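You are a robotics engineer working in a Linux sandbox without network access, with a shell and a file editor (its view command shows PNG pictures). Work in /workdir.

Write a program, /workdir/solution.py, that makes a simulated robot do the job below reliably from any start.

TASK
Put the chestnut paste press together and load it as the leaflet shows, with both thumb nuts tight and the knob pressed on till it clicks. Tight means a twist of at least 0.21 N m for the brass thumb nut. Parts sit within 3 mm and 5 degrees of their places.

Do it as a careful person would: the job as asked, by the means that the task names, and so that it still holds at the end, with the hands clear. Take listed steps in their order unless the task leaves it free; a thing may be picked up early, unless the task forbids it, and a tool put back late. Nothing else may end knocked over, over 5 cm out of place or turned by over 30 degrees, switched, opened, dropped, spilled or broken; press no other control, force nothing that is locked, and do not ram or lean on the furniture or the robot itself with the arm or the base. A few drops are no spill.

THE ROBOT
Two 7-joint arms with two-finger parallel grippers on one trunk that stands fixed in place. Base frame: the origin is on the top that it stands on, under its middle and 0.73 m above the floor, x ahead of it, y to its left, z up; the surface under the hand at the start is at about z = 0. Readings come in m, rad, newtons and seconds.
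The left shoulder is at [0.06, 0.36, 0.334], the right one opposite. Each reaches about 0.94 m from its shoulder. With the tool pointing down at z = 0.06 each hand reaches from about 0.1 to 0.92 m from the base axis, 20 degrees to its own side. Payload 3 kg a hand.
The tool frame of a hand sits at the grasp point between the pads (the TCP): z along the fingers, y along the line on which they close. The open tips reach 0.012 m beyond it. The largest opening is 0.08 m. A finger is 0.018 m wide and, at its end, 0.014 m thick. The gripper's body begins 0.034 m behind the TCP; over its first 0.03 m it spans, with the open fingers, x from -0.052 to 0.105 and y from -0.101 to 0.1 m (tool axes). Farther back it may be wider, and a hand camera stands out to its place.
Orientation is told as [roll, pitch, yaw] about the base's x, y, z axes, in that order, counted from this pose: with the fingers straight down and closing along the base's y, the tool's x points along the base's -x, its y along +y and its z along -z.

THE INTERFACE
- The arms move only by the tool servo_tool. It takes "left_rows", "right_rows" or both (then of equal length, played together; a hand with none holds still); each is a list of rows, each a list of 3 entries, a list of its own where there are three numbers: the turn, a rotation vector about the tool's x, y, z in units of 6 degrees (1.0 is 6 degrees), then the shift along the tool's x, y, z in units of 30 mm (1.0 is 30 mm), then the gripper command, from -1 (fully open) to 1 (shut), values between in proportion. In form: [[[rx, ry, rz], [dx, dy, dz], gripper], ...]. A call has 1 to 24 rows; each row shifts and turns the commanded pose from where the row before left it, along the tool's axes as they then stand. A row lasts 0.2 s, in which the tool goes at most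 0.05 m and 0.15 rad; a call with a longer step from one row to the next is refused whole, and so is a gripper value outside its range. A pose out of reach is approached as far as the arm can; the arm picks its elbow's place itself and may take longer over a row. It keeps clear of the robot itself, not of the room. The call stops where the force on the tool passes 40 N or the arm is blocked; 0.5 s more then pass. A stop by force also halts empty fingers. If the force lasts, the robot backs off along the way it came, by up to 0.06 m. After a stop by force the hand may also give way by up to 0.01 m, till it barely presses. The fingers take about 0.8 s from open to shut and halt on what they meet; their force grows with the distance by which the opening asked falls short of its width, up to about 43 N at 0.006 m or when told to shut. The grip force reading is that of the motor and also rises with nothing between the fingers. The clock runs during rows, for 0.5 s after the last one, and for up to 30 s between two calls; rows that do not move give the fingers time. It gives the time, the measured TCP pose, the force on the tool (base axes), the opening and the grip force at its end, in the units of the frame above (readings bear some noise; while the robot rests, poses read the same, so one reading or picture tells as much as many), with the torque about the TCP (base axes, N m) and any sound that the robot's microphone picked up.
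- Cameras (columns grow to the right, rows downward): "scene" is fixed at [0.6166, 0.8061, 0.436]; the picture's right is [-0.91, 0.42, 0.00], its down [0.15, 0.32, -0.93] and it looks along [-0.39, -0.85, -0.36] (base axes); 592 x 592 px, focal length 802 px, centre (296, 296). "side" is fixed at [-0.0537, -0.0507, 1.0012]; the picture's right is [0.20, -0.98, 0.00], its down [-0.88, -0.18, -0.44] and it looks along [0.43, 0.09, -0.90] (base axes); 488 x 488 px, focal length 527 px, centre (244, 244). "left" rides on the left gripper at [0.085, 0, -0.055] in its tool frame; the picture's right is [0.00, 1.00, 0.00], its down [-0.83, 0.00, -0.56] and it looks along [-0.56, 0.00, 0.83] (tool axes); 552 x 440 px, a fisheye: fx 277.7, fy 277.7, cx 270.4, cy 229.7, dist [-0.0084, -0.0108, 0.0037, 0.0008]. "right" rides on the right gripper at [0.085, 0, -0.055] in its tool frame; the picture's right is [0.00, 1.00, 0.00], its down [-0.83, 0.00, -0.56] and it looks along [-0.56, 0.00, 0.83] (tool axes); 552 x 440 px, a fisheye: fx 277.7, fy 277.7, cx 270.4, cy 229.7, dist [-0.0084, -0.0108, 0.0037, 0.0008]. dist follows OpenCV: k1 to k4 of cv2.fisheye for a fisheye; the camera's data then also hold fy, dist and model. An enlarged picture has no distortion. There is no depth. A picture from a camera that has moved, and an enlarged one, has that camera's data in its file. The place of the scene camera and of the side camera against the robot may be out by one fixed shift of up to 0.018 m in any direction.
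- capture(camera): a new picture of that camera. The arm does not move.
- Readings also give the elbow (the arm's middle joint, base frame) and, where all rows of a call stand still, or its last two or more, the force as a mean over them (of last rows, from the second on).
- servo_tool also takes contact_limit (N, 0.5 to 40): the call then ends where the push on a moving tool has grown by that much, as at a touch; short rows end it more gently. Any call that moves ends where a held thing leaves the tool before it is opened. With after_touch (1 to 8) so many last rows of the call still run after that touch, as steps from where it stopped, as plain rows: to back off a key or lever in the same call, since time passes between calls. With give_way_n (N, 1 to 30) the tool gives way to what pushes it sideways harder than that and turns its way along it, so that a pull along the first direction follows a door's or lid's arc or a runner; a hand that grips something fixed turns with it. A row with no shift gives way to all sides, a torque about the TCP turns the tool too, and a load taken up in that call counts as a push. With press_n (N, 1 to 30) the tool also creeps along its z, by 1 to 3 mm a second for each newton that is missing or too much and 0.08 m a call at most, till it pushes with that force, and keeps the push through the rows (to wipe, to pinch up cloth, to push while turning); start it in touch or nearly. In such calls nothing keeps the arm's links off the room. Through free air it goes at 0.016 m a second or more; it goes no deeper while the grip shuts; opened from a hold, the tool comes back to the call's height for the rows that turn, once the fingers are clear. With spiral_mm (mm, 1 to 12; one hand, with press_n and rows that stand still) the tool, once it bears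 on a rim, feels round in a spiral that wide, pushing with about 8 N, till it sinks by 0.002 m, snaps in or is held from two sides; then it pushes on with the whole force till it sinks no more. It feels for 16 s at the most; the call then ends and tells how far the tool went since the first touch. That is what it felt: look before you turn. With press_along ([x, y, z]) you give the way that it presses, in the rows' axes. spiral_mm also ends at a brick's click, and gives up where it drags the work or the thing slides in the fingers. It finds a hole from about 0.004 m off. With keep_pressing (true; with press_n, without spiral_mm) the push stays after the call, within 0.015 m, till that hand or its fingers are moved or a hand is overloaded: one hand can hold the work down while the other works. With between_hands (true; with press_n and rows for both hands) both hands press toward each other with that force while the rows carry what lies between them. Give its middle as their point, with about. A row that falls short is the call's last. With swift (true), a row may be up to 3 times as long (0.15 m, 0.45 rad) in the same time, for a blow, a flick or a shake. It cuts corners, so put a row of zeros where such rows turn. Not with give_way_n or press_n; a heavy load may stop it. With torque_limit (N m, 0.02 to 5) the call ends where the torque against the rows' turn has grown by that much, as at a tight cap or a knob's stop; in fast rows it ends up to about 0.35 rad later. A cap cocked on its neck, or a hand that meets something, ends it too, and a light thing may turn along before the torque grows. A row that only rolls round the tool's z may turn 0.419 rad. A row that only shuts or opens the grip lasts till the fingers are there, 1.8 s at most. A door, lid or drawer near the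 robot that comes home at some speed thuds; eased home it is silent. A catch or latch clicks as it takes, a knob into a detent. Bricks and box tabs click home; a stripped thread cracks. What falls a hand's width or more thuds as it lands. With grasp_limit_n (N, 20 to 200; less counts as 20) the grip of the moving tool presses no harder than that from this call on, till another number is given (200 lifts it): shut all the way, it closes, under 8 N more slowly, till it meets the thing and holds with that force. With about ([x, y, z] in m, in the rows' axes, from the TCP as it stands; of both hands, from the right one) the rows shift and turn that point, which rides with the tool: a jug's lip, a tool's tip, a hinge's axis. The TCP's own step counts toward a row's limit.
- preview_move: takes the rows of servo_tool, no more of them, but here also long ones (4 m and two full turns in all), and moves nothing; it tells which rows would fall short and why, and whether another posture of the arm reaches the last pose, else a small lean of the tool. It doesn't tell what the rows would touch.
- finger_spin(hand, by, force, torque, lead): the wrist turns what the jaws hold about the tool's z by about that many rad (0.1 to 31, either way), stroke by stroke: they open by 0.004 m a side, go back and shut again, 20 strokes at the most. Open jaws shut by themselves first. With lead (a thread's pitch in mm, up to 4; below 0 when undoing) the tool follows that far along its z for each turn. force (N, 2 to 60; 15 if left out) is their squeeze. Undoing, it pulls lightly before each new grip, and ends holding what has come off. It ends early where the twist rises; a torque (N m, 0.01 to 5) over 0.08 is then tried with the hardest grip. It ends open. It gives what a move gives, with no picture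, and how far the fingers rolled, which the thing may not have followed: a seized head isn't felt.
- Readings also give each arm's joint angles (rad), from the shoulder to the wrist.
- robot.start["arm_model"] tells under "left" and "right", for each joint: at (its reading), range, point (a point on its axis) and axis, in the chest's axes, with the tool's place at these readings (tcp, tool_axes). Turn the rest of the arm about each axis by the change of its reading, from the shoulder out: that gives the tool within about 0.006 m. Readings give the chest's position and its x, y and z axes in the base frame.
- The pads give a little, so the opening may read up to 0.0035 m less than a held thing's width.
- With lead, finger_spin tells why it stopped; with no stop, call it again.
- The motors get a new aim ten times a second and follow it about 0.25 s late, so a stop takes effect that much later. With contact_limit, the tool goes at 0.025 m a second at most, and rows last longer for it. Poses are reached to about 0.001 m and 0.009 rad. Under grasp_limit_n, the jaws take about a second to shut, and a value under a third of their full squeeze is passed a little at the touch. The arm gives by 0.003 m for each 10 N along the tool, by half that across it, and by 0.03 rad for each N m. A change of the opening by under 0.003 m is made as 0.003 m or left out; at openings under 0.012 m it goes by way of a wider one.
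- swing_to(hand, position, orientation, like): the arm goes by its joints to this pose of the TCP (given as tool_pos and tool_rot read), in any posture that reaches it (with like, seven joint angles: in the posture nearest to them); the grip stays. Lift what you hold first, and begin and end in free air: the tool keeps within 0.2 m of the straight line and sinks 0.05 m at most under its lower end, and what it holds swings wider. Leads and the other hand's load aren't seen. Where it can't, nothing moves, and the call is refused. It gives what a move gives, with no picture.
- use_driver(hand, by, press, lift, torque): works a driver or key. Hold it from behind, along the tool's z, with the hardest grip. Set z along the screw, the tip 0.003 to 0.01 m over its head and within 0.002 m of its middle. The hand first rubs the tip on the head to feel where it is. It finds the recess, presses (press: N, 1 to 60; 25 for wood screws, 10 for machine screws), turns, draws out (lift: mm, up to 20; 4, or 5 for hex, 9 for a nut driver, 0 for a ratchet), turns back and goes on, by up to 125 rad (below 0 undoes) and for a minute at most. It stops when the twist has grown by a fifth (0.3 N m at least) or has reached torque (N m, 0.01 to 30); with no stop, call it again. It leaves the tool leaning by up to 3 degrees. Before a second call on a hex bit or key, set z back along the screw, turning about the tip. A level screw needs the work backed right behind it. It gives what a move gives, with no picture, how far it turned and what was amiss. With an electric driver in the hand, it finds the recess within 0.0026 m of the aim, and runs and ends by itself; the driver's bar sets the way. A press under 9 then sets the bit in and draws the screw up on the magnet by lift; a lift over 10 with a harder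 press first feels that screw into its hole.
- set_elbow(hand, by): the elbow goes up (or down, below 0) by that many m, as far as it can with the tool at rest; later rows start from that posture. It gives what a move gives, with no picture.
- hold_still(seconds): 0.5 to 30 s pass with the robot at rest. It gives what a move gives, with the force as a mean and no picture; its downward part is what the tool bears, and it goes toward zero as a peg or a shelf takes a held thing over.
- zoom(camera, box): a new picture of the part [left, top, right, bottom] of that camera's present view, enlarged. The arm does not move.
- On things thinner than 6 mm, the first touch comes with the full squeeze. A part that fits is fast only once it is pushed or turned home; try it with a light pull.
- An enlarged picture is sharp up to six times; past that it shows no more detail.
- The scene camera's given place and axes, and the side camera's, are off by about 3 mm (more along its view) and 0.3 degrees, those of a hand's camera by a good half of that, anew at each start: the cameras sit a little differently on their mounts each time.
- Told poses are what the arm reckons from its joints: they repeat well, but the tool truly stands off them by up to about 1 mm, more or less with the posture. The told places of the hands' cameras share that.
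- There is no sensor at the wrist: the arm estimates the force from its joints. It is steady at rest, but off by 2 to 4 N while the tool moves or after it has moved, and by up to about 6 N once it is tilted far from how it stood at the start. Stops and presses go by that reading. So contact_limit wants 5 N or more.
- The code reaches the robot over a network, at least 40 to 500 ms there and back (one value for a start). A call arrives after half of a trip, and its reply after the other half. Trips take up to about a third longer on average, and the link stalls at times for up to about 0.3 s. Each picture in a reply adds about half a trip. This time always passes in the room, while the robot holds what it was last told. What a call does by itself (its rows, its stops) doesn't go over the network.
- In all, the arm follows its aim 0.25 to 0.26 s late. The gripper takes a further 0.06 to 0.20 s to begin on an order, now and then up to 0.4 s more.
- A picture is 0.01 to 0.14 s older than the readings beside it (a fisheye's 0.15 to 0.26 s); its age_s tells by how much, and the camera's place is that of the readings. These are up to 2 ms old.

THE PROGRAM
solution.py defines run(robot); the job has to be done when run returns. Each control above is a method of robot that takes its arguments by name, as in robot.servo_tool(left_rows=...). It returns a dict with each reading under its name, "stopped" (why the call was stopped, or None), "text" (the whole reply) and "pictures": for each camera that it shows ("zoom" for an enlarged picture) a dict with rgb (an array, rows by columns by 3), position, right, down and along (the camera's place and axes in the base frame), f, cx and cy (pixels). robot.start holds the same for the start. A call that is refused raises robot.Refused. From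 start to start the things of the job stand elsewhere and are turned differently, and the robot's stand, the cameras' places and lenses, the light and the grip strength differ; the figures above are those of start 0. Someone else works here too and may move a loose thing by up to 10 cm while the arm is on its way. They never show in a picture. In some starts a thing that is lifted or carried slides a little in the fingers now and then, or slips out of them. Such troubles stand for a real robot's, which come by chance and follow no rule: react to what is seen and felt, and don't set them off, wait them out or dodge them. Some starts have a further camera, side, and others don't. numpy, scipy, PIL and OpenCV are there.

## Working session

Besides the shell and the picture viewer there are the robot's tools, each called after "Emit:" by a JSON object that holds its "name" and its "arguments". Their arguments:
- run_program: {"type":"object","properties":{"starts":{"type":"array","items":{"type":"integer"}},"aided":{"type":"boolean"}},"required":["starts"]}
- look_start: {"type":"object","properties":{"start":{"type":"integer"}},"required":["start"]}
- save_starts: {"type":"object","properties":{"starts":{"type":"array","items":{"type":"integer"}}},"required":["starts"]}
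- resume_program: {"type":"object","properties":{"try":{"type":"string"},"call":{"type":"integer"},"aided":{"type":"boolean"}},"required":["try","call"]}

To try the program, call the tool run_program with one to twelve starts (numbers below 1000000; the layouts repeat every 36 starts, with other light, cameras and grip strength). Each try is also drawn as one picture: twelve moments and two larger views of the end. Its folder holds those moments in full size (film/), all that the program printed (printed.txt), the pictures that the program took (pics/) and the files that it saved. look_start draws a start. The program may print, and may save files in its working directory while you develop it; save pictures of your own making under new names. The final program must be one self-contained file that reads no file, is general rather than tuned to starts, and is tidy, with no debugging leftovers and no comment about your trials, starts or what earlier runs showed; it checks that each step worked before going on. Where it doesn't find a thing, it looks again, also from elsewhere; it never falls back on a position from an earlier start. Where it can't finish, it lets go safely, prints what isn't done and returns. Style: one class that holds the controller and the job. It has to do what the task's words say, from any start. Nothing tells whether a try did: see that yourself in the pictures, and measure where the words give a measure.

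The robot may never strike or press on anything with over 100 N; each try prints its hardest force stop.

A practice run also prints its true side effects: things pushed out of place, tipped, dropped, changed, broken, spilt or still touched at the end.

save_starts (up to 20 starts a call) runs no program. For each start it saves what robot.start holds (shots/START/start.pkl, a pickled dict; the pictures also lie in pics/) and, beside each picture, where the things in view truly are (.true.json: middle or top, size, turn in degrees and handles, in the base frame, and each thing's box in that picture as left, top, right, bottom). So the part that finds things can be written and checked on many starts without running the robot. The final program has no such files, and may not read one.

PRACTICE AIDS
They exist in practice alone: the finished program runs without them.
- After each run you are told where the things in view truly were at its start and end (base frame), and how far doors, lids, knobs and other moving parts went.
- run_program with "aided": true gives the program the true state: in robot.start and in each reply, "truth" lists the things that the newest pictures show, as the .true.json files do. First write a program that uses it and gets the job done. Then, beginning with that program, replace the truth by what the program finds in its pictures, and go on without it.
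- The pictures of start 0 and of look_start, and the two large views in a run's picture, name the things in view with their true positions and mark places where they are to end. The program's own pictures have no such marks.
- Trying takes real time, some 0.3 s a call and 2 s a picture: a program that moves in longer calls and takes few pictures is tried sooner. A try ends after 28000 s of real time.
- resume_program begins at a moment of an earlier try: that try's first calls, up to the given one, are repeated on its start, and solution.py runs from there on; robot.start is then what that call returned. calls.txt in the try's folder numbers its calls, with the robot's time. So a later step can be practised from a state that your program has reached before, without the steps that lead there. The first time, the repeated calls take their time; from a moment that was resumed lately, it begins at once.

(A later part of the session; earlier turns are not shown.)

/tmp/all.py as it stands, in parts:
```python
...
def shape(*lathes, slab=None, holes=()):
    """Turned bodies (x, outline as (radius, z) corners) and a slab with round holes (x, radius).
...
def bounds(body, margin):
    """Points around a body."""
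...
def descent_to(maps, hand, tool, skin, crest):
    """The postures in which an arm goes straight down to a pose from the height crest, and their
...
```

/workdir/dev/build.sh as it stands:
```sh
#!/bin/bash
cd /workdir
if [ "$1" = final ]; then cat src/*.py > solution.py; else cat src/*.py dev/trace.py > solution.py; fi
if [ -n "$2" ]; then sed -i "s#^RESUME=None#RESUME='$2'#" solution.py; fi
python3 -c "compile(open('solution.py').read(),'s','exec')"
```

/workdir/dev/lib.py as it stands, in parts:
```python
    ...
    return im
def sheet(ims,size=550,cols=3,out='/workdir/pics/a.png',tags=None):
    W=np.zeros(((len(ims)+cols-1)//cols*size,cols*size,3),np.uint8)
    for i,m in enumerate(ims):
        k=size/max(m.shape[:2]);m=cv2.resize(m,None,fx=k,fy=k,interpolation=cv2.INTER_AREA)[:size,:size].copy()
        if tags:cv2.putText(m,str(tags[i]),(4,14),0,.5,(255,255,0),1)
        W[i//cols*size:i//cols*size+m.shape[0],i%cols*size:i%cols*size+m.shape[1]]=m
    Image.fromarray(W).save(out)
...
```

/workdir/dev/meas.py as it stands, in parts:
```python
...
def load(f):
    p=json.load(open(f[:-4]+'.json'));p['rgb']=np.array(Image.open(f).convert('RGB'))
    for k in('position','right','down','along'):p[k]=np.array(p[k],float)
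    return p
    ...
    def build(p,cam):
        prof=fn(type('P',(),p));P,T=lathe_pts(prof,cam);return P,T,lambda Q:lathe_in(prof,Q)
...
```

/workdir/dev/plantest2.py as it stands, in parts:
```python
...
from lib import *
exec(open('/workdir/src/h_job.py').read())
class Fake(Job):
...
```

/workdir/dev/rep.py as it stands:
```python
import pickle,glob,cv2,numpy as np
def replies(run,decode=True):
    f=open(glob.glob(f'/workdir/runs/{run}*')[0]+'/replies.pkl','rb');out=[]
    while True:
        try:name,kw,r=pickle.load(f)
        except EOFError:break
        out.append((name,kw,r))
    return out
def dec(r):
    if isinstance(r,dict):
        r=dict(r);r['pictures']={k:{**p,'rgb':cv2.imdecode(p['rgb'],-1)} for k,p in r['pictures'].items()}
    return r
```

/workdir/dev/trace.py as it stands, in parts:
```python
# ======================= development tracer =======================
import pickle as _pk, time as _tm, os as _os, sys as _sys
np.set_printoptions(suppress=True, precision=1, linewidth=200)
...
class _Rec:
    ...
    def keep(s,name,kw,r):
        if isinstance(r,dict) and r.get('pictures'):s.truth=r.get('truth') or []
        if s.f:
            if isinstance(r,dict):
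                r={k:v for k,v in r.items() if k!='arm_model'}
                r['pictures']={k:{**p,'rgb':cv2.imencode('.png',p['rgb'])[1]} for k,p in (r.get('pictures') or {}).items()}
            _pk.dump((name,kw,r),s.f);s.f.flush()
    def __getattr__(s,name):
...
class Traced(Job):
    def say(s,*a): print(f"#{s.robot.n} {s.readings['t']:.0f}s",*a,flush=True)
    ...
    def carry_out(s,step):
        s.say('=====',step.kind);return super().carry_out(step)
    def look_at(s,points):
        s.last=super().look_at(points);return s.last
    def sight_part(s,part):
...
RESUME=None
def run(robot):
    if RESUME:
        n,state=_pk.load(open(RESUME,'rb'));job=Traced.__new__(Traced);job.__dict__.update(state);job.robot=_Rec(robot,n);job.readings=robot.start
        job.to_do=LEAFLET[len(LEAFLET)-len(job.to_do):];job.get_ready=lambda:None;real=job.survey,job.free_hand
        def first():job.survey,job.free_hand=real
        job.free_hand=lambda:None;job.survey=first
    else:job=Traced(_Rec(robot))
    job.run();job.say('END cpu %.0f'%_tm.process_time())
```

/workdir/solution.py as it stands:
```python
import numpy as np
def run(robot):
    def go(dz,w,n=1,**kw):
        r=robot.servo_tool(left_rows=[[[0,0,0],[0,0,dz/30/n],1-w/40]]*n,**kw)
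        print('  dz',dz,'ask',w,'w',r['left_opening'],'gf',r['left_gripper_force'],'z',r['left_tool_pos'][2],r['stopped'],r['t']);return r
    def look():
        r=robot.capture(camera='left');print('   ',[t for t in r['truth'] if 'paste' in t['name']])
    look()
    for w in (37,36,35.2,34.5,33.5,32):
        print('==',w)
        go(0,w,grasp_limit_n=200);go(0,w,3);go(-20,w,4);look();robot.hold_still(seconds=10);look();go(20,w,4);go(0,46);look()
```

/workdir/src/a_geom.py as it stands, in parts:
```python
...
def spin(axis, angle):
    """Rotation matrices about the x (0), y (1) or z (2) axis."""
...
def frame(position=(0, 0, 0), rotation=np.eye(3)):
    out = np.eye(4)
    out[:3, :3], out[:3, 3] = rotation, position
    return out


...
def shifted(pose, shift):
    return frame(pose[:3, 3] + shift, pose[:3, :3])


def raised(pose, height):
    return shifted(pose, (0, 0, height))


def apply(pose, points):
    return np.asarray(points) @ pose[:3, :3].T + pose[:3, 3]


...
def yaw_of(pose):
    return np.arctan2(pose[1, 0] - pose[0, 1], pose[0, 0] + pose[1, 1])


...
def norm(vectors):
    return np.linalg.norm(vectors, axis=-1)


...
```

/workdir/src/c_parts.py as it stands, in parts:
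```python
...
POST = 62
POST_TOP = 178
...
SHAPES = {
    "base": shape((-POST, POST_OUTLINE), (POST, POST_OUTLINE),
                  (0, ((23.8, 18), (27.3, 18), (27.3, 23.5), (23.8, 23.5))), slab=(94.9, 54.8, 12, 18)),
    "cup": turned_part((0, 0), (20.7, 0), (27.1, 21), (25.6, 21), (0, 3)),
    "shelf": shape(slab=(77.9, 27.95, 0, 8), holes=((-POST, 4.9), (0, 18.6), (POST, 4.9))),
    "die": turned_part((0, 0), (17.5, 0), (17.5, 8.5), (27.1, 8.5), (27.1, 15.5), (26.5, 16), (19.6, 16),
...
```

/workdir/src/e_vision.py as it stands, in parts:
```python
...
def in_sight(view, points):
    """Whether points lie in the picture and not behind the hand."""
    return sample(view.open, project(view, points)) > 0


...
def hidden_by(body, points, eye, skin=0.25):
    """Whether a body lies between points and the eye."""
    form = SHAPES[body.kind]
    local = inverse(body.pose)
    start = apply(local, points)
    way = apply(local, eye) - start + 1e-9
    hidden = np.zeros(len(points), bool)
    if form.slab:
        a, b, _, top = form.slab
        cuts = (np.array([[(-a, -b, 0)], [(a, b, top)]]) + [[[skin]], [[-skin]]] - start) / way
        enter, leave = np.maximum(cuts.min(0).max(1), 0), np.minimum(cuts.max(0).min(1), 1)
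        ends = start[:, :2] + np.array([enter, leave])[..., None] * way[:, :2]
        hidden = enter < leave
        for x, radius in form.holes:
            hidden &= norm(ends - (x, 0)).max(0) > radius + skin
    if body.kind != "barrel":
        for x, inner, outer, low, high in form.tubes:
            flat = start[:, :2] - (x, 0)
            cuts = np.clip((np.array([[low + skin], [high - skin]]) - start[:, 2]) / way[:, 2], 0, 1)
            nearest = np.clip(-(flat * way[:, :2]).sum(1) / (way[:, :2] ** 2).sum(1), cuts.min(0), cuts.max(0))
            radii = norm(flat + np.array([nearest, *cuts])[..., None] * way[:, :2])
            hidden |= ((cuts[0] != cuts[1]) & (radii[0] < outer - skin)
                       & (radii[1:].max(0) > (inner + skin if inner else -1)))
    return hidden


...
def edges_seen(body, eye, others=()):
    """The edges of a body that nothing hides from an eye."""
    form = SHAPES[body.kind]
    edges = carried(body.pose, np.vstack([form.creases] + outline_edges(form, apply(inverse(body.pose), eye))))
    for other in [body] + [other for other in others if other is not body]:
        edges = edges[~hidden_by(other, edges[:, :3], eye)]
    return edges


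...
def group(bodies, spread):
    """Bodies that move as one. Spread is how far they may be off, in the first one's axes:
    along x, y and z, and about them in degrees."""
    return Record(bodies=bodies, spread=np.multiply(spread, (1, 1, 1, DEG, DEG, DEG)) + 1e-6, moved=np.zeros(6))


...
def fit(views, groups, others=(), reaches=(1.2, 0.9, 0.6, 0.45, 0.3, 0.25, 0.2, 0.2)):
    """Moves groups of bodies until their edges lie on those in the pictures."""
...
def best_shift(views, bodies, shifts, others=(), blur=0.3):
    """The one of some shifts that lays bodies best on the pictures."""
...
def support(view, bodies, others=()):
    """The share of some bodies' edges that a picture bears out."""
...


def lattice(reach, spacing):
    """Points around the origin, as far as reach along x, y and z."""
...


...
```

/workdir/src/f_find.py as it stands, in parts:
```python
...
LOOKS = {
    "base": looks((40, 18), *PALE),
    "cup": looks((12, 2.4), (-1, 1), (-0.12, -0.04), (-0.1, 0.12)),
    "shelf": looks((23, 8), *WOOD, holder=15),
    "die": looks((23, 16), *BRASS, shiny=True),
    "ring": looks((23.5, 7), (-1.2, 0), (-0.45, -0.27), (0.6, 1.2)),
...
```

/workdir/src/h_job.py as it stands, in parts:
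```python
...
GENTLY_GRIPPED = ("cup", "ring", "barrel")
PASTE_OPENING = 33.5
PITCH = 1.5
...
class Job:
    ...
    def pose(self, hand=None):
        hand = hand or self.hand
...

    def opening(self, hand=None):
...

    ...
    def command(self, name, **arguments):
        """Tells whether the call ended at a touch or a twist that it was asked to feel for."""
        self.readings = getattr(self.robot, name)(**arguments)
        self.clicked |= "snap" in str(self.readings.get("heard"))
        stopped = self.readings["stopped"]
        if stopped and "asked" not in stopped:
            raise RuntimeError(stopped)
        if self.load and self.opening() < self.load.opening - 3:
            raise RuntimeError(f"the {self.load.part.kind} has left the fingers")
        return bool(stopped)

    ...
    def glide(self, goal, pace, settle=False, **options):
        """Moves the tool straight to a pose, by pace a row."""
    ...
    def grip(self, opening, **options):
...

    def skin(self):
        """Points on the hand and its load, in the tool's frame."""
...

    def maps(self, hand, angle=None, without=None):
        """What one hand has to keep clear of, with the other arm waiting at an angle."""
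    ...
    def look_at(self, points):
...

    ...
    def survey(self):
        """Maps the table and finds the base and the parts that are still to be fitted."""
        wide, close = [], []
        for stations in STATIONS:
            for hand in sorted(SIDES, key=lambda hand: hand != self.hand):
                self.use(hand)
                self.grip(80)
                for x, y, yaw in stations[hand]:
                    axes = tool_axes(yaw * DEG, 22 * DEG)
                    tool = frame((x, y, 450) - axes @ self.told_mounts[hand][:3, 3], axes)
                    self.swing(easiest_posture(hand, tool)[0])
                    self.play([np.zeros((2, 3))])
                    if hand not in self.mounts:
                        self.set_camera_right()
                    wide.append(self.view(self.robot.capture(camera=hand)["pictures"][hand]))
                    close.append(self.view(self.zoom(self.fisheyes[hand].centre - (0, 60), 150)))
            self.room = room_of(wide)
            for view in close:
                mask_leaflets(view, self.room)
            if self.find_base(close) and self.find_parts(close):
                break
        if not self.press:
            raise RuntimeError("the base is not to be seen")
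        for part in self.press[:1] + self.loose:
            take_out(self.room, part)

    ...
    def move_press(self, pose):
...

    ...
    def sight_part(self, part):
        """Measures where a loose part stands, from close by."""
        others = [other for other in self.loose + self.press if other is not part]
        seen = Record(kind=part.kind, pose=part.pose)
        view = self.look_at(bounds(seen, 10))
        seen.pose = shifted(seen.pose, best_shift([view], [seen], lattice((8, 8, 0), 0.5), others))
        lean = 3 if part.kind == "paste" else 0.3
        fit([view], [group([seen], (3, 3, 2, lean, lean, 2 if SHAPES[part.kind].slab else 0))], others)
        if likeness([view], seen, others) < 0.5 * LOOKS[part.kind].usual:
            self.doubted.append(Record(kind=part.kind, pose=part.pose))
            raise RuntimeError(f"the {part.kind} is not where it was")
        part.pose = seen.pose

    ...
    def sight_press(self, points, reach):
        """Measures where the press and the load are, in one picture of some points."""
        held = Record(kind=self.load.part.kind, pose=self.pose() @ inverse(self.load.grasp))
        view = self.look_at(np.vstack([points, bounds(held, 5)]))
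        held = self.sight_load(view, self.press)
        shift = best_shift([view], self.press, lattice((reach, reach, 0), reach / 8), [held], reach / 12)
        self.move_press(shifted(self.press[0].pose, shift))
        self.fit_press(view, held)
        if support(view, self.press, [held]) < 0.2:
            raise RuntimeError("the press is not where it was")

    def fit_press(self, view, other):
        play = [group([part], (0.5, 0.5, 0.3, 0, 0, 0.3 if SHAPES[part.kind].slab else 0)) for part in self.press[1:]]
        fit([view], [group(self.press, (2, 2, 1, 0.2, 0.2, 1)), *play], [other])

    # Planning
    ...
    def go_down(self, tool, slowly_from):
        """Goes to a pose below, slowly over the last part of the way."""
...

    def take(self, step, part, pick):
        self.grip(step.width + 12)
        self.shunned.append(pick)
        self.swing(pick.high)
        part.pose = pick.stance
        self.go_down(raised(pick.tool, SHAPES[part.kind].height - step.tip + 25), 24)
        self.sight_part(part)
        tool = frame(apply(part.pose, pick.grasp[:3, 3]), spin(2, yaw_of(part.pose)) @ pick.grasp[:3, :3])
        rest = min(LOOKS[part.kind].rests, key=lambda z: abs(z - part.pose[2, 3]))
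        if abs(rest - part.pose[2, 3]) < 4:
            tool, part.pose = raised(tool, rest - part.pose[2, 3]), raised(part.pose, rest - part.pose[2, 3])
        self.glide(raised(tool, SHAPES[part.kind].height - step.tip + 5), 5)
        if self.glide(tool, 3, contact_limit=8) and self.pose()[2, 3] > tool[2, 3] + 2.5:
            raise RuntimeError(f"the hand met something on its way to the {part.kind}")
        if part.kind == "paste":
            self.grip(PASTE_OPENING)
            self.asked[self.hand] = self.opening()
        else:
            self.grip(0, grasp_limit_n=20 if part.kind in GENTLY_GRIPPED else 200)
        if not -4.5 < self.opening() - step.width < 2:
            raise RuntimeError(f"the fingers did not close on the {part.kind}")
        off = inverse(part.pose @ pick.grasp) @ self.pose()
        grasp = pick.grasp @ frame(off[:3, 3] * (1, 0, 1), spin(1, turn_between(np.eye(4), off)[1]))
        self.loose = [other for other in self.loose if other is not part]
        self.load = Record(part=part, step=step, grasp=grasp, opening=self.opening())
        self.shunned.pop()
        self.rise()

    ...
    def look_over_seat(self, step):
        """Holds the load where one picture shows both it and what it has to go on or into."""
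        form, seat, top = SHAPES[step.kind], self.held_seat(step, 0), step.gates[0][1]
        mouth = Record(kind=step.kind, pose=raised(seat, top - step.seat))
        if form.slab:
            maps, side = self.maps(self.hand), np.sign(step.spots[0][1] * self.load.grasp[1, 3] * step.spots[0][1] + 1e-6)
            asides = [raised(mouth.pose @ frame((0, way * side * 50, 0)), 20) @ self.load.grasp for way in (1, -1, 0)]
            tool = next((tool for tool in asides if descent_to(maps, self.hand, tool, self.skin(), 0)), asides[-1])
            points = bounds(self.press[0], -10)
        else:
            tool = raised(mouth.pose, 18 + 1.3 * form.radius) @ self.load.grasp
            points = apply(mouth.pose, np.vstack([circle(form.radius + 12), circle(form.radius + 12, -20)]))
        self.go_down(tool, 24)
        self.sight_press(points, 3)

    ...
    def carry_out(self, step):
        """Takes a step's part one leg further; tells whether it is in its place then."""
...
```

Emit:
{"name": "resume_program", "arguments": {"try": "024_start0", "call": 222, "aided": true}}

```text
start 0: the program ran to its end; ended at 612 s after 55 calls; force stops 0; side effects: none; picture: runs/025_start0/film.png
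truly, at the start (base frame, m): press base middle [0.181, 0.006, 0.089], turned 140.0 degrees; catch cup middle [0.152, -0.158, 0.01], turned -56.0 degrees; barrel shelf middle [0.269, 0.281, 0.019], turned -13.0 degrees; perforated die middle [0.302, 0.167, 0.015], turned 177.0 degrees; red seal ring middle [0.314, -0.142, 0.004], turned -94.0 degrees; clear barrel middle [0.398, 0.026, 0.025], turned 164.0 degrees; chestnut paste roll middle [0.417, 0.106, 0.018], turned 11.0 degrees; piston middle [0.206, -0.3, 0.043], turned 98.0 degrees; long sleeve middle [0.446, 0.323, 0.053], turned -121.0 degrees; long sleeve middle [0.418, 0.275, 0.053], turned -121.0 degrees; top bar middle [0.289, 0.365, 0.02], turned -13.0 degrees; guide bush middle [0.433, -0.175, 0.009], turned 98.0 degrees; brass thumb nut middle [0.38, -0.273, 0.007], turned 87.0 degrees; brass thumb nut middle [0.425, -0.343, 0.007], turned -160.0 degrees; round knob middle [0.461, -0.23, 0.013], turned -99.0 degrees; press leaflet middle [0.595, 0.109, 0.133], turned -88.0 degrees
truly, at the end (base frame, m): press base middle [0.181, 0.006, 0.089], turned 140.0 degrees; catch cup middle [0.182, 0.006, 0.028], turned -145.0 degrees; barrel shelf middle [0.181, 0.006, 0.066], turned 140.0 degrees; perforated die middle [0.181, 0.007, 0.077], turned -114.0 degrees; red seal ring middle [0.181, 0.006, 0.082], turned -115.0 degrees; clear barrel middle [0.181, 0.007, 0.11], turned 175.0 degrees; chestnut paste roll middle [0.418, 0.105, 0.018], turned 16.0 degrees; piston middle [0.206, -0.3, 0.043], turned 98.0 degrees; long sleeve middle [0.446, 0.323, 0.053], turned -121.0 degrees; long sleeve middle [0.418, 0.275, 0.053], turned -121.0 degrees; top bar middle [0.289, 0.365, 0.02], turned -13.0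 degrees; guide bush middle [0.433, -0.175, 0.009], turned 98.0 degrees; brass thumb nut middle [0.38, -0.273, 0.007], turned 87.0 degrees; brass thumb nut middle [0.425, -0.343, 0.007], turned -160.0 degrees; round knob middle [0.461, -0.23, 0.013], turned -99.0 degrees; press leaflet middle [0.595, 0.109, 0.133], turned -88.0 degrees
tre': [0.417, 0.106, 0.018], 'size': [0.037, 0.037, 0.035], 'yaw': 13.0, 'tilt': 0, 'foot_top_z': [0.0, 0.035]}]
== 34.5
  dz 0 ask 34.5 w 0.0347 gf 1.1 z 0.0371 None 550.2
  dz 0 ask 34.5 w 0.0347 gf 0.8 z 0.0371 None 551.9
  dz -20 ask 34.5 w 0.0347 gf 1.4 z 0.0568 None 553.6
    [{'name': 'chestnut paste roll', 'centre': [0.417, 0.106, 0.037], 'size': [0.037, 0.037, 0.035], 'yaw': 13.0, 'tilt': 0, 'foot_top_z': [0.019, 0.054]}]
    [{'name': 'chestnut paste roll', 'centre': [0.417, 0.106, 0.038], 'size': [0.037, 0.037, 0.035], 'yaw': 13.0, 'tilt': 0, 'foot_top_z': [0.02, 0.055]}]
  dz 20 ask 34.5 w 0.0347 gf 1.3 z 0.0374 None 567.6
  dz 0 ask 46 w 0.0458 gf 0.0 z 0.0371 None 569.0
    [{'name': 'chestnut paste roll', 'centre': [0.417, 0.105, 0.018], 'size': [0.037, 0.037, 0.035], 'yaw': 13.0, 'tilt': 0, 'foot_top_z': [0.0, 0.035]}]
== 33.5
  dz 0 ask 33.5 w 0.0333 gf 2.9 z 0.0371 stopped in row 1 (left hand): the held thing left the tool; the commanded pose is now the measured one 571.3
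  dz 0 ask 33.5 w 0.0333 gf 2.3 z 0.0371 None 572.9
  dz -20 ask 33.5 w 0.0333 gf 2.3 z 0.0564 None 574.6
    [{'name': 'chestnut paste roll', 'centre': [0.417, 0.106, 0.037], 'size': [0.037, 0.037, 0.035], 'yaw': 13.0, 'tilt': 0, 'foot_top_z': [0.02, 0.055]}]
    [{'name': 'chestnut paste roll', 'centre': [0.417, 0.106, 0.037], 'size': [0.037, 0.037, 0.035], 'yaw': 13.0, 'tilt': 0, 'foot_top_z': [0.019, 0.054]}]
  dz 20 ask 33.5 w 0.0333 gf 2.2 z 0.0369 None 588.5
  dz 0 ask 46 w 0.0462 gf 0.0 z 0.0368 None 589.9
    [{'name': 'chestnut paste roll', 'centre': [0.417, 0.106, 0.018], 'size': [0.037, 0.037, 0.035], 'yaw': 13.0, 'tilt': 0, 'foot_top_z': [0.0, 0.035]}]
== 32
  dz 0 ask 32 w 0.0315 gf 4.0 z 0.0368 stopped in row 1 (left hand): the held thing left the tool; the commanded pose is now the measured one 592.1
  dz 0 ask 32 w 0.0315 gf 4.4 z 0.0368 None 593.7
  dz -20 ask 32 w 0.0315 gf 4.3 z 0.0565 None 595.5
    [{'name': 'chestnut paste roll', 'centre': [0.418, 0.105, 0.037], 'size': [0.037, 0.037, 0.035], 'yaw': 16.0, 'tilt': 0, 'foot_top_z': [0.02, 0.055]}]
    [{'name': 'chestnut paste roll', 'centre': [0.418, 0.105, 0.037], 'size': [0.037, 0.037, 0.035], 'yaw': 16.0, 'tilt': 0, 'foot_top_z': [0.02, 0.055]}]
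  dz 20 ask 32 w 0.0315 gf 3.7 z 0.0367 None 609.4
  dz 0 ask 46 w 0.0466 gf 0.1 z 0.0367 None 610.7
    [{'name': 'chestnut paste roll', 'centre': [0.418, 0.105, 0.018], 'size': [0.037, 0.037, 0.035], 'yaw': 16.0, 'tilt': 0, 'foot_top_z': [0.0, 0.035]}]
```

```bash
cd /workdir && cut -c1-170 runs/025_start0/printed.txt | sed 's/.name.: .chestnut paste roll., //' | head -32
```

```text
    [{'centre': [0.417, 0.106, 0.018], 'size': [0.037, 0.037, 0.035], 'yaw': 11.0, 'tilt': 0, 'foot_top_z': [0.0, 0.035]}]
== 37
  dz 0 ask 37 w 0.0374 gf 0.0 z 0.0374 None 488.0
  dz 0 ask 37 w 0.0374 gf 0.1 z 0.0374 None 489.5
  dz -20 ask 37 w 0.0374 gf 0.1 z 0.0571 None 491.3
    [{'centre': [0.417, 0.106, 0.018], 'size': [0.037, 0.037, 0.035], 'yaw': 11.0, 'tilt': 0, 'foot_top_z': [0.0, 0.035]}]
    [{'centre': [0.417, 0.106, 0.018], 'size': [0.037, 0.037, 0.035], 'yaw': 11.0, 'tilt': 0, 'foot_top_z': [0.0, 0.035]}]
  dz 20 ask 37 w 0.0374 gf 0.1 z 0.0373 None 505.3
  dz 0 ask 46 w 0.0464 gf 0.0 z 0.0373 None 506.6
    [{'centre': [0.417, 0.106, 0.018], 'size': [0.037, 0.037, 0.035], 'yaw': 11.0, 'tilt': 0, 'foot_top_z': [0.0, 0.035]}]
== 36
  dz 0 ask 36 w 0.0365 gf 0.2 z 0.0373 None 508.7
  dz 0 ask 36 w 0.0365 gf 0.8 z 0.0373 None 510.2
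  dz -20 ask 36 w 0.0365 gf 0.1 z 0.0568 None 512.0
    [{'centre': [0.417, 0.106, 0.018], 'size': [0.037, 0.037, 0.035], 'yaw': 13.0, 'tilt': 0, 'foot_top_z': [0.0, 0.035]}]
    [{'centre': [0.417, 0.106, 0.018], 'size': [0.037, 0.037, 0.035], 'yaw': 13.0, 'tilt': 0, 'foot_top_z': [0.0, 0.035]}]
  dz 20 ask 36 w 0.0365 gf 0.1 z 0.0372 None 526.0
  dz 0 ask 46 w 0.0464 gf 0.1 z 0.0372 None 527.4
    [{'centre': [0.417, 0.106, 0.018], 'size': [0.037, 0.037, 0.035], 'yaw': 13.0, 'tilt': 0, 'foot_top_z': [0.0, 0.035]}]
== 35.2
  dz 0 ask 35.2 w 0.0338 gf 3.5 z 0.0372 None 529.4
  dz 0 ask 35.2 w 0.0334 gf 2.1 z 0.0372 None 531.0
  dz -20 ask 35.2 w 0.0334 gf 2.3 z 0.0571 None 532.7
    [{'centre': [0.417, 0.106, 0.037], 'size': [0.037, 0.037, 0.035], 'yaw': 13.0, 'tilt': 0, 'foot_top_z': [0.02, 0.055]}]
    [{'centre': [0.417, 0.106, 0.037], 'size': [0.037, 0.037, 0.035], 'yaw': 13.0, 'tilt': 0, 'foot_top_z': [0.02, 0.055]}]
  dz 20 ask 35.2 w 0.0334 gf 1.7 z 0.0372 None 546.7
  dz 0 ask 46 w 0.0466 gf 0.1 z 0.0372 None 548.0
    [{'centre': [0.417, 0.106, 0.018], 'size': [0.037, 0.037, 0.035], 'yaw': 13.0, 'tilt': 0, 'foot_top_z': [0.0, 0.035]}]
== 34.5
  dz 0 ask 34.5 w 0.0347 gf 1.1 z 0.0371 None 550.2
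  dz 0 ask 34.5 w 0.0347 gf 0.8 z 0.0371 None 551.9
  dz -20 ask 34.5 w 0.0347 gf 1.4 z 0.0568 None 553.6
```

```bash
cd /workdir && python3 - <<'EOF'
import glob,cv2,numpy as np
from PIL import Image
calls=[l.split() for l in open('runs/024_start0/calls.txt') if l[0].isdigit()]
pc=[int(c[0]) for c in calls if c[-1] in('zoom','capture')]
fs=[f for f in sorted(glob.glob('runs/024_start0/pics/*.png')) if '/000_' not in f]
print(len(pc),len(fs))
M=dict(zip(pc,fs))
sel=[83,90,93,102,112,119,122,132,139,146,149,158,169,176,179,188,195,202,205,214,296,303,306,316]
W=np.zeros((4*330,6*330,3),np.uint8)
for i,c in enumerate(sel):
    m=np.array(Image.open(M[c]).convert('RGB'));k=330/max(m.shape[:2]);m=cv2.resize(m,None,fx=k,fy=k,interpolation=cv2.INTER_AREA)[:330,:330].copy()
    cv2.putText(m,str(c),(4,14),0,.5,(255,255,0),1);W[i//6*330:i//6*330+m.shape[0],i%6*330:i%6*330+m.shape[1]]=m
Image.fromarray(W).save('pics/a.png')
EOF
```

```text
150 150
```

View /workdir/pics/a.png

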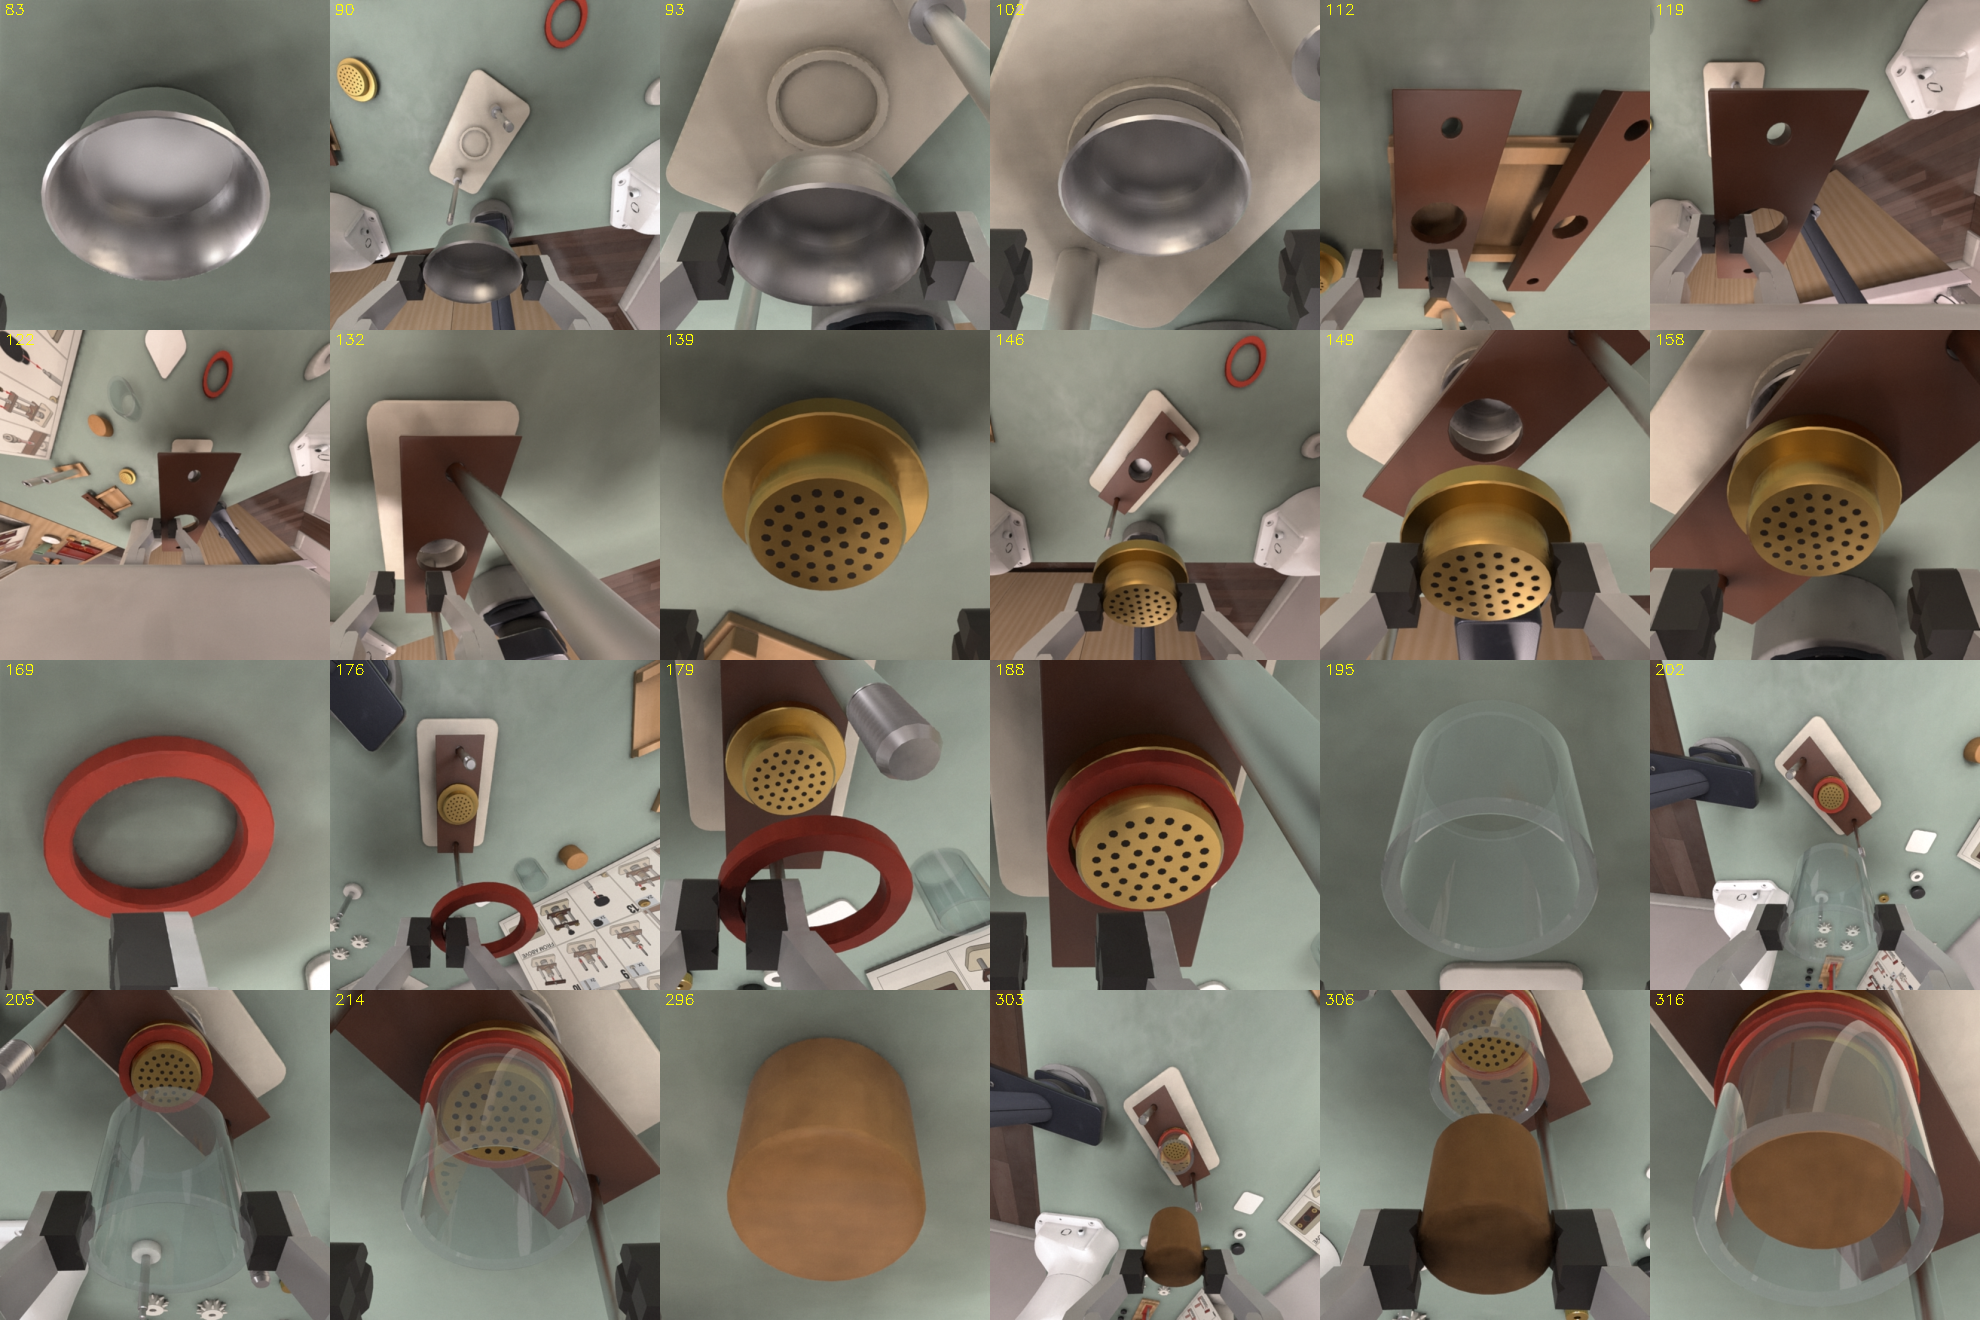

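```bash
cd /workdir && python3 - <<'EOF'
import re
def sub(f,a,b):
    s=open(f).read();assert s.count(a)==1,(f,a,s.count(a));open(f,'w').write(s.replace(a,b))
E='src/e_vision.py';H='src/h_job.py';T='dev/trace.py'
sub(E,'''    if body.kind != "barrel":
        for x, inner, outer, low, high in form.tubes:
            flat = start[:, :2] - (x, 0)
            cuts = np.clip((np.array([[low + skin], [high - skin]]) - start[:, 2]) / way[:, 2], 0, 1)
            nearest = np.clip(-(flat * way[:, :2]).sum(1) / (way[:, :2] ** 2).sum(1), cuts.min(0), cuts.max(0))
            radii = norm(flat + np.array([nearest, *cuts])[..., None] * way[:, :2])
            hidden |= ((cuts[0] != cuts[1]) & (radii[0] < outer - skin)
                       & (radii[1:].max(0) > (inner + skin if inner else -1)))
''','''    for x, inner, outer, low, high in form.tubes:
        flat = start[:, :2] - (x, 0)
        cuts = np.clip((np.array([[low + skin], [high - skin]]) - start[:, 2]) / way[:, 2], 0, 1)
        nearest = np.clip(-(flat * way[:, :2]).sum(1) / (way[:, :2] ** 2).sum(1), cuts.min(0), cuts.max(0))
        radii = norm(flat + np.array([nearest, *cuts])[..., None] * way[:, :2])
        hidden |= ((cuts[0] != cuts[1]) & (radii[0] < outer - skin)
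                   & (radii[1:].max(0) > (inner + skin if inner else -1)))
''')
sub(E,'''    """The edges of a body that nothing hides from an eye."""''','''    """The edges of a body that nothing hides from an eye. The clear barrel shows all of its own."""''')
sub(E,'''    for other in [body] + [other for other in others if other is not body]:''','''    for other in [body] * (body.kind != "barrel") + [other for other in others if other is not body]:''')
sub(H,'''        if stopped and "asked" not in stopped:
''','''        if stopped and "asked" not in stopped and (self.load or "left the tool" not in stopped):
''')
sub(H,'''PASTE_OPENING = 33.5''','''PASTE_OPENING = 33''')
sub(H,'''            self.grip(PASTE_OPENING)
            self.asked[self.hand] = self.opening()
''','''            self.grip(PASTE_OPENING)
''')
sub(H,'''if not -4.5 < self.opening() - step.width < 2:''','''if not -5.5 < self.opening() - step.width < 2:''')
sub(H,'''            maps, side = self.maps(self.hand), np.sign(step.spots[0][1] * self.load.grasp[1, 3] * step.spots[0][1] + 1e-6)
            asides = [raised(mouth.pose @ frame((0, way * side * 50, 0)), 20) @ self.load.grasp for way in (1, -1, 0)]
            tool = next((tool for tool in asides if descent_to(maps, self.hand, tool, self.skin(), 0)), asides[-1])
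            points = bounds(self.press[0], -10)
''','''            maps, side = self.maps(self.hand), np.copysign(1, self.load.grasp[1, 3])
            asides = [mouth.pose @ frame((0, side * way, 20)) @ self.load.grasp for way in (-60, -40, 70, 0)]
            tool = next((tool for tool in asides if descent_to(maps, self.hand, tool, self.skin(), 0)), asides[-1])
            points = np.vstack([bounds(self.press[0], -45), bounds(self.press[0], 0)[:20] * (1, 1, 0)])
''')
sub(H,'''        shift = best_shift([view], self.press, lattice((reach, reach, 0), reach / 8), [held], reach / 12)
        self.move_press(shifted(self.press[0].pose, shift))
        self.fit_press(view, held)
        if support(view, self.press, [held]) < 0.2:
            raise RuntimeError("the press is not where it was")

    def fit_press(self, view, other):
        play = [group([part], (0.5, 0.5, 0.3, 0, 0, 0.3 if SHAPES[part.kind].slab else 0)) for part in self.press[1:]]
        fit([view], [group(self.press, (2, 2, 1, 0.2, 0.2, 1)), *play], [other])
''','''        shift = best_shift([view], self.press, lattice((reach, reach, 0), reach / 8), [held], reach / 12)
        kept, slid = ([Record(kind=part.kind, pose=shifted(part.pose, way)) for part in self.press] for way in (0, shift))
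        for press in (kept, slid):
            play = [group([part], (0.5, 0.5, 0.3, 0, 0, 0.3 if SHAPES[part.kind].slab else 0)) for part in press[1:]]
            fit([view], [group(press, (2, 2, 1, 0.2, 0.2, 1)), *play], [held])
        seen = slid if support(view, slid, [held]) > 1.1 * support(view, kept, [held]) + 0.02 else kept
        if support(view, seen, [held]) < 0.2:
            raise RuntimeError("the press is not where it was")
        self.press = seen
''')
sub(H,'''        self.go_down(raised(pick.tool, SHAPES[part.kind].height - step.tip + 25), 24)
''','''        self.play([np.zeros((2, 3))])
        self.sight_part(part)
        self.go_down(raised(part.pose @ pick.grasp, SHAPES[part.kind].height - step.tip + 25), 24)
''')
sub(H,'''        view = self.look_at(bounds(seen, 10))
''','''        view = self.look_at(bounds(seen, 10))
        if not in_sight(view, bounds(seen, 0)).any():
            return
''')
sub(T,"""                r['pictures']={k:{**p,'rgb':cv2.imencode('.png',p['rgb'])[1]} for k,p in (r.get('pictures') or {}).items()}
""","""                r['pictures']={k:{**p,'rgb':None} for k,p in (r.get('pictures') or {}).items()};r.pop('text',None)
""")
sub(T,"""        s.say('=====',step.kind);return super().carry_out(step)""","""        s.say('=====',step.kind)
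        if s.robot.f:open(f'state{s.robot.n}.z','wb').write(_z.compress(_pk.dumps((s.robot.n,{k:v for k,v in s.__dict__.items() if k not in('robot','readings','last','survey','free_hand','get_ready')}))))
        return super().carry_out(step)""")
sub(T,"import pickle as _pk,","import zlib as _z, base64 as _b, pickle as _pk,")
sub(T,"_pk.load(open(RESUME,'rb'))","_pk.loads(_z.decompress(_b.b64decode(RESUME)))")
open('dev/build.sh','w').write('''#!/bin/bash
cd /workdir
if [ "$1" = final ]; then cat src/*.py > solution.py; else cat src/*.py dev/trace.py > solution.py; fi
if [ -n "$2" ]; then python3 -c "
import base64,sys
s=open('solution.py').read();open('solution.py','w').write(s.replace('RESUME=None','RESUME=%r'%base64.b64encode(open('$2','rb').read())))"; fi
python3 -c "compile(open('solution.py').read(),'s','exec')"
''')
open('dev/log.sh','w').write('''#!/bin/bash
# compact log of a run: dev/log.sh 024 [pattern]
grep -v '   \\. ' /workdir/runs/$1*/printed.txt -h | grep -E "${2:-.}" | sed -E 's/ +/ /g; s/\\[ /[/g; s/ \\| prior.*//' | cut -c1-${W:-150}
''')
EOF
chmod +x dev/log.sh; grep -n "self.go_down(raised(part.pose @ pick.grasp" -B6 -A8 src/h_job.py
```

```text
343-        self.grip(step.width + 12)
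344-        self.shunned.append(pick)
345-        self.swing(pick.high)
346-        part.pose = pick.stance
347-        self.play([np.zeros((2, 3))])
348-        self.sight_part(part)
349:        self.go_down(raised(part.pose @ pick.grasp, SHAPES[part.kind].height - step.tip + 25), 24)
350-        self.sight_part(part)
351-        tool = frame(apply(part.pose, pick.grasp[:3, 3]), spin(2, yaw_of(part.pose)) @ pick.grasp[:3, :3])
352-        rest = min(LOOKS[part.kind].rests, key=lambda z: abs(z - part.pose[2, 3]))
353-        if abs(rest - part.pose[2, 3]) < 4:
354-            tool, part.pose = raised(tool, rest - part.pose[2, 3]), raised(part.pose, rest - part.pose[2, 3])
355-        self.glide(raised(tool, SHAPES[part.kind].height - step.tip + 5), 5)
356-        if self.glide(tool, 3, contact_limit=8) and self.pose()[2, 3] > tool[2, 3] + 2.5:
357-            raise RuntimeError(f"the hand met something on its way to the {part.kind}")
```

```bash
cd /workdir && cat > dev/ed.py <<'EOF'
def sub(f,a,b):
    f={'A':'src/a_geom.py','B':'src/b_kin.py','C':'src/c_parts.py','D':'src/d_room.py','E':'src/e_vision.py','F':'src/f_find.py','G':'src/g_plan.py','H':'src/h_job.py','T':'dev/trace.py'}.get(f,f)
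    f='/workdir/'+f;s=open(f).read();assert s.count(a)==1,(f,a[:80],s.count(a));open(f,'w').write(s.replace(a,b))
EOF
cd dev && python3 - <<'EOF'
from ed import sub
sub('H','''            points = np.vstack([bounds(self.press[0], -45), bounds(self.press[0], 0)[:20] * (1, 1, 0)])
''','''            points = apply(self.press[0].pose, list(product((-POST, POST), [0], (0, POST_TOP))))
''')
sub('H','''        self.go_down(raised(part.pose @ pick.grasp, SHAPES[part.kind].height - step.tip + 25), 24)
        self.sight_part(part)
        tool = frame(apply(part.pose, pick.grasp[:3, 3]), spin(2, yaw_of(part.pose)) @ pick.grasp[:3, :3])
        rest = min(LOOKS[part.kind].rests, key=lambda z: abs(z - part.pose[2, 3]))
        if abs(rest - part.pose[2, 3]) < 4:
            tool, part.pose = raised(tool, rest - part.pose[2, 3]), raised(part.pose, rest - part.pose[2, 3])
        self.glide(raised(tool, SHAPES[part.kind].height - step.tip + 5), 5)
''','''        self.go_down(raised(grasp_on(part, pick.grasp), SHAPES[part.kind].height - step.tip + 25), 24)
        self.sight_part(part)
        tool = grasp_on(part, pick.grasp)
        self.glide(raised(tool, SHAPES[part.kind].height - step.tip + 5), 5)
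''')
sub('H','''            raise RuntimeError(f"the {part.kind} is not where it was")
        part.pose = seen.pose
''','''            raise RuntimeError(f"the {part.kind} is not where it was")
        sag = min((rest - seen.pose[2, 3] for rest in LOOKS[part.kind].rests), key=abs)
        part.pose = raised(seen.pose, sag if abs(sag) < 5 else 0)
''')
sub('G','''def waiting_angle(''','''def grasp_on(part, grasp):
    """The tool's pose for a grasp of a part, leaving aside how the part leans."""
    return frame(apply(part.pose, grasp[:3, 3]), spin(2, yaw_of(part.pose)) @ grasp[:3, :3])


def waiting_angle(''')
sub('T',"""        try:super().sight_part(part)
""","""        try:super().sight_part(part)
""")
EOF
cd .. && dev/build.sh
```

```text
(no output)
```

Emit:
{"name": "run_program", "arguments": {"starts": [1], "aided": true}}

```text
start 1: the program ran to its end; ended at 507 s after 226 calls; force stops 0; side effects: none; picture: runs/026_start1/film.png
truly, at the start (base frame, m): press base middle [0.165, 0.045, 0.089], turned 1.0 degrees; catch cup middle [0.262, -0.338, 0.01], turned -131.0 degrees; barrel shelf middle [0.253, 0.195, 0.019], turned 33.0 degrees; perforated die middle [0.059, -0.124, 0.015], turned -2.0 degrees; red seal ring middle [0.582, -0.226, 0.004], turned 171.0 degrees; clear barrel middle [0.403, 0.058, 0.025], turned -77.0 degrees; chestnut paste roll middle [0.178, -0.186, 0.018], turned 105.0 degrees; piston middle [0.532, -0.144, 0.043], turned 49.0 degrees; long sleeve middle [0.408, 0.365, 0.053], turned -109.0 degrees; long sleeve middle [0.39, 0.312, 0.053], turned -109.0 degrees; top bar middle [0.207, 0.268, 0.02], turned 33.0 degrees; guide bush middle [0.272, -0.113, 0.009], turned 11.0 degrees; brass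 thumb nut middle [0.369, -0.249, 0.007], turned 13.0 degrees; brass thumb nut middle [0.356, -0.172, 0.007], turned -77.0 degrees; round knob middle [0.325, 0.065, 0.013], turned 173.0 degrees; press leaflet middle [0.576, 0.14, 0.133], turned -90.0 degrees
truly, at the end (base frame, m): press base middle [0.165, 0.045, 0.089], turned 1.0 degrees; catch cup middle [0.262, -0.338, 0.01], turned -131.0 degrees; barrel shelf middle [0.253, 0.195, 0.019], turned 33.0 degrees; perforated die middle [0.059, -0.124, 0.015], turned -2.0 degrees; red seal ring middle [0.582, -0.226, 0.004], turned 171.0 degrees; clear barrel middle [0.403, 0.058, 0.025], turned -77.0 degrees; chestnut paste roll middle [0.178, -0.186, 0.018], turned 105.0 degrees; piston middle [0.532, -0.144, 0.043], turned 49.0 degrees; long sleeve middle [0.408, 0.365, 0.053], turned -109.0 degrees; long sleeve middle [0.39, 0.312, 0.053], turned -109.0 degrees; top bar middle [0.207, 0.268, 0.02], turned 33.0 degrees; guide bush middle [0.272, -0.113, 0.009], turned 11.0 degrees; brass thumb nut middle [0.369, -0.249, 0.007], turned 13.0 degrees; brass thumb nut middle [0.356, -0.172, 0.007], turned -77.0 degrees; round knob middle [0.325, 0.065, 0.013], turned 173.0 degrees; teacup lid middle [0.206, 0.795, 0.015], turned -90.0 degrees
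rip<survey [556.  150.3 362. ]  w=80.0 F [-0.9 -0.2 -0.3]   
#187 430s   . l swing<survey [419.5 520.  366.2]  w=80.0 F [ 0.6 -1.6  0.3]   
#188 431s   . l survey [418.4 520.5 366.3]  w=80.0 F [ 0.3 -2.1 -0.2]   
#191 435s   . l swing<survey [508.8 181.1 366.8]  w=80.0 F [-0.1 -0.6  0.1]   
#192 436s   . l survey [508.5 180.8 366.8]  w=80.0 F [-0.3 -0.6  0.5]   
#195 439s   . l swing<survey [278.  140.7 366.4]  w=80.0 F [-0.1 -0.8  1.4]   
#196 440s   . l survey [278.5 140.7 366.4]  w=80.0 F [-0.3 -0.6  1.4]   
#199 444s   . l swing<use [333.2 641.6 358.7]  w=80.0 F [-0.9 -1.8  0.5]   
#200 446s   . l swing<use [ 88.2 767.4 301.4]  w=80.0 F [-0.1 -0.3  0.9]   
#201 447s   . r grip<survey [  88.8 -767.4  301.2]  w=80.0 F [-0.7 -0.2 -0.4]   
#202 450s   . r swing<survey [ 417.6 -478.9  367.4]  w=80.0 F [ 0.2 -2.2  0.1]   
#203 451s   . r survey [ 417.4 -479.1  367.5]  w=80.0 F [ 0.1 -2.1  0. ]   
#206 454s   . r swing<survey [ 508.3 -178.3  366.9]  w=80.0 F [ 0.6 -0.7  0.1]   
#207 455s   . r survey [ 507.5 -179.8  366.7]  w=80.0 F [ 0.5 -0.3 -0.2]   
#210 458s   . r swing<survey [ 278.  -139.   367.2]  w=80.0 F [0.3 0.4 0.8]   
#211 459s   . r survey [ 278.  -139.   367.2]  w=80.0 F [0.4 0.4 0.8]   
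#213 459s SURVEY cpu 42 base [165.   46.2] 1 shelf(253,196,16):0.70 bar(205,268,15):0.73 ring(581,-224,-0):0.93 die(59,-124,0):0.76 paste(177,-185,-1):0.90 bush(271,-112,1):0.92 nut(368,-247,-1):0.83 nut(355,-171,-0):0.83 knob(325,66,1):0.81 piston(531,-143,1):0.72 sleeve(407,365,11):0.70 sleeve(389,312,11):0.69 cup(263,-337,-1):0.75 barrel(402,59,1):0.46
#213 459s ===== cup
#213 459s PLAN cup cost 7.6 left tilt 0 pick 2.0 put 5.0  cpu 1
#214 492s   . r swing<use [ 333.4 -641.7  359.2]  w=80.0 F [0.3 0.8 0.8]   
#215 494s   . r swing<use [ 202.2 -726.1  359.1]  w=80.0 F [-1.  -0.4  0.8]   
#216 497s   . r swing<use [-325.5 -496.6  301.4]  w=80.0 F [-1.5  0.   1.8]   
#217 498s   . l grip<take [ 88.7 767.3 301.2]  w=66.0 F [ 0.3 -0.8  0.8]   
#218 502s   . l swing<take [598.2 359.6 362.5]  w=66.0 F [-0.8  0.4  0.4]   
   REFUSED swing_to it found no way there; nothing moved
#218 502s   . l swing<take [598.2 359.6 362.5]  w=66.0 F [-0.8  0.4  0.4]   
cup: it found no way there; nothing moved
#219 504s   . l grip<free_hand [598.1 360.1 362.5]  w=74.0 F [-1.   0.6  0.6]   
Not done: cup, shelf, die, ring, barrel, paste, piston, sleeve, sleeve, bar, bush, nut, nut, knob
#220 507s   . l swing<use [ 88.4 767.1 301.7]  w=74.0 F [ 0.7 -0.3  0.1]   
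#220 507s END cpu 265
```

```bash
cd /workdir && dev/log.sh 026 'PLAN|REFUSED|^[a-z]' ; grep -B3 -m1 REFUSED runs/026_start1/printed.txt | cut -c1-150; ls runs/026_start1; cd dev; python3 -c "
from rep import *
R=replies('026')
for i,(n,k,r) in enumerate(R):
    if isinstance(r,str):print(i,n,k,r,R[i-1][2]['left_joint angles'],R[i-1][2]['right_joint angles']);break
"
```

```text
#34 41s PLAN cup cost 6.3 left tilt 0 pick 0.7 put 5.0 cpu 1
 REFUSED swing_to it found no way there; nothing moved
cup: it found no way there; nothing moved
#70 125s PLAN cup cost 6.3 left tilt 0 pick 0.7 put 5.0 cpu 1
 REFUSED swing_to it found no way there; nothing moved
cup: it found no way there; nothing moved
#106 209s PLAN cup cost 6.6 left tilt 0 pick 1.0 put 4.9 cpu 1
 REFUSED swing_to it found no way there; nothing moved
cup: it found no way there; nothing moved
#142 294s PLAN cup cost 6.6 left tilt 0 pick 1.0 put 5.0 cpu 1
 REFUSED swing_to it found no way there; nothing moved
cup: it found no way there; nothing moved
#177 375s PLAN cup cost 7.0 left tilt 0 pick 1.5 put 4.9 cpu 1
 REFUSED swing_to it found no way there; nothing moved
cup: it found no way there; nothing moved
#213 459s PLAN cup cost 7.6 left tilt 0 pick 2.0 put 5.0 cpu 1
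 REFUSED swing_to it found no way there; nothing moved
cup: it found no way there; nothing moved
#38 81s   . l grip<take [ 88.9 767.5 301.3]  w=66.0 F [-1.   0.3 -1.5]   
#39 84s   . l swing<take [555.9 569.3 362. ]  w=66.0 F [-2.4  0.3  0.1]   
#40 86s   . l swing<take [555.5 149.6 361.9]  w=66.0 F [ 0.7  0.5 -0.4]   
   REFUSED swing_to it found no way there; nothing moved
calls.txt
film
film.png
pics
printed.txt
solution.pyTraceback (most recent call last):
  File "<string>", line 3, in <module>
    R=replies('026')
  File "/workdir/dev/rep.py", line 3, in replies
    f=open(glob.glob(f'/workdir/runs/{run}*')[0]+'/replies.pkl','rb');out=[]
FileNotFoundError: [Errno 2] No such file or directory: '/workdir/runs/026_start1/replies.pkl'
```

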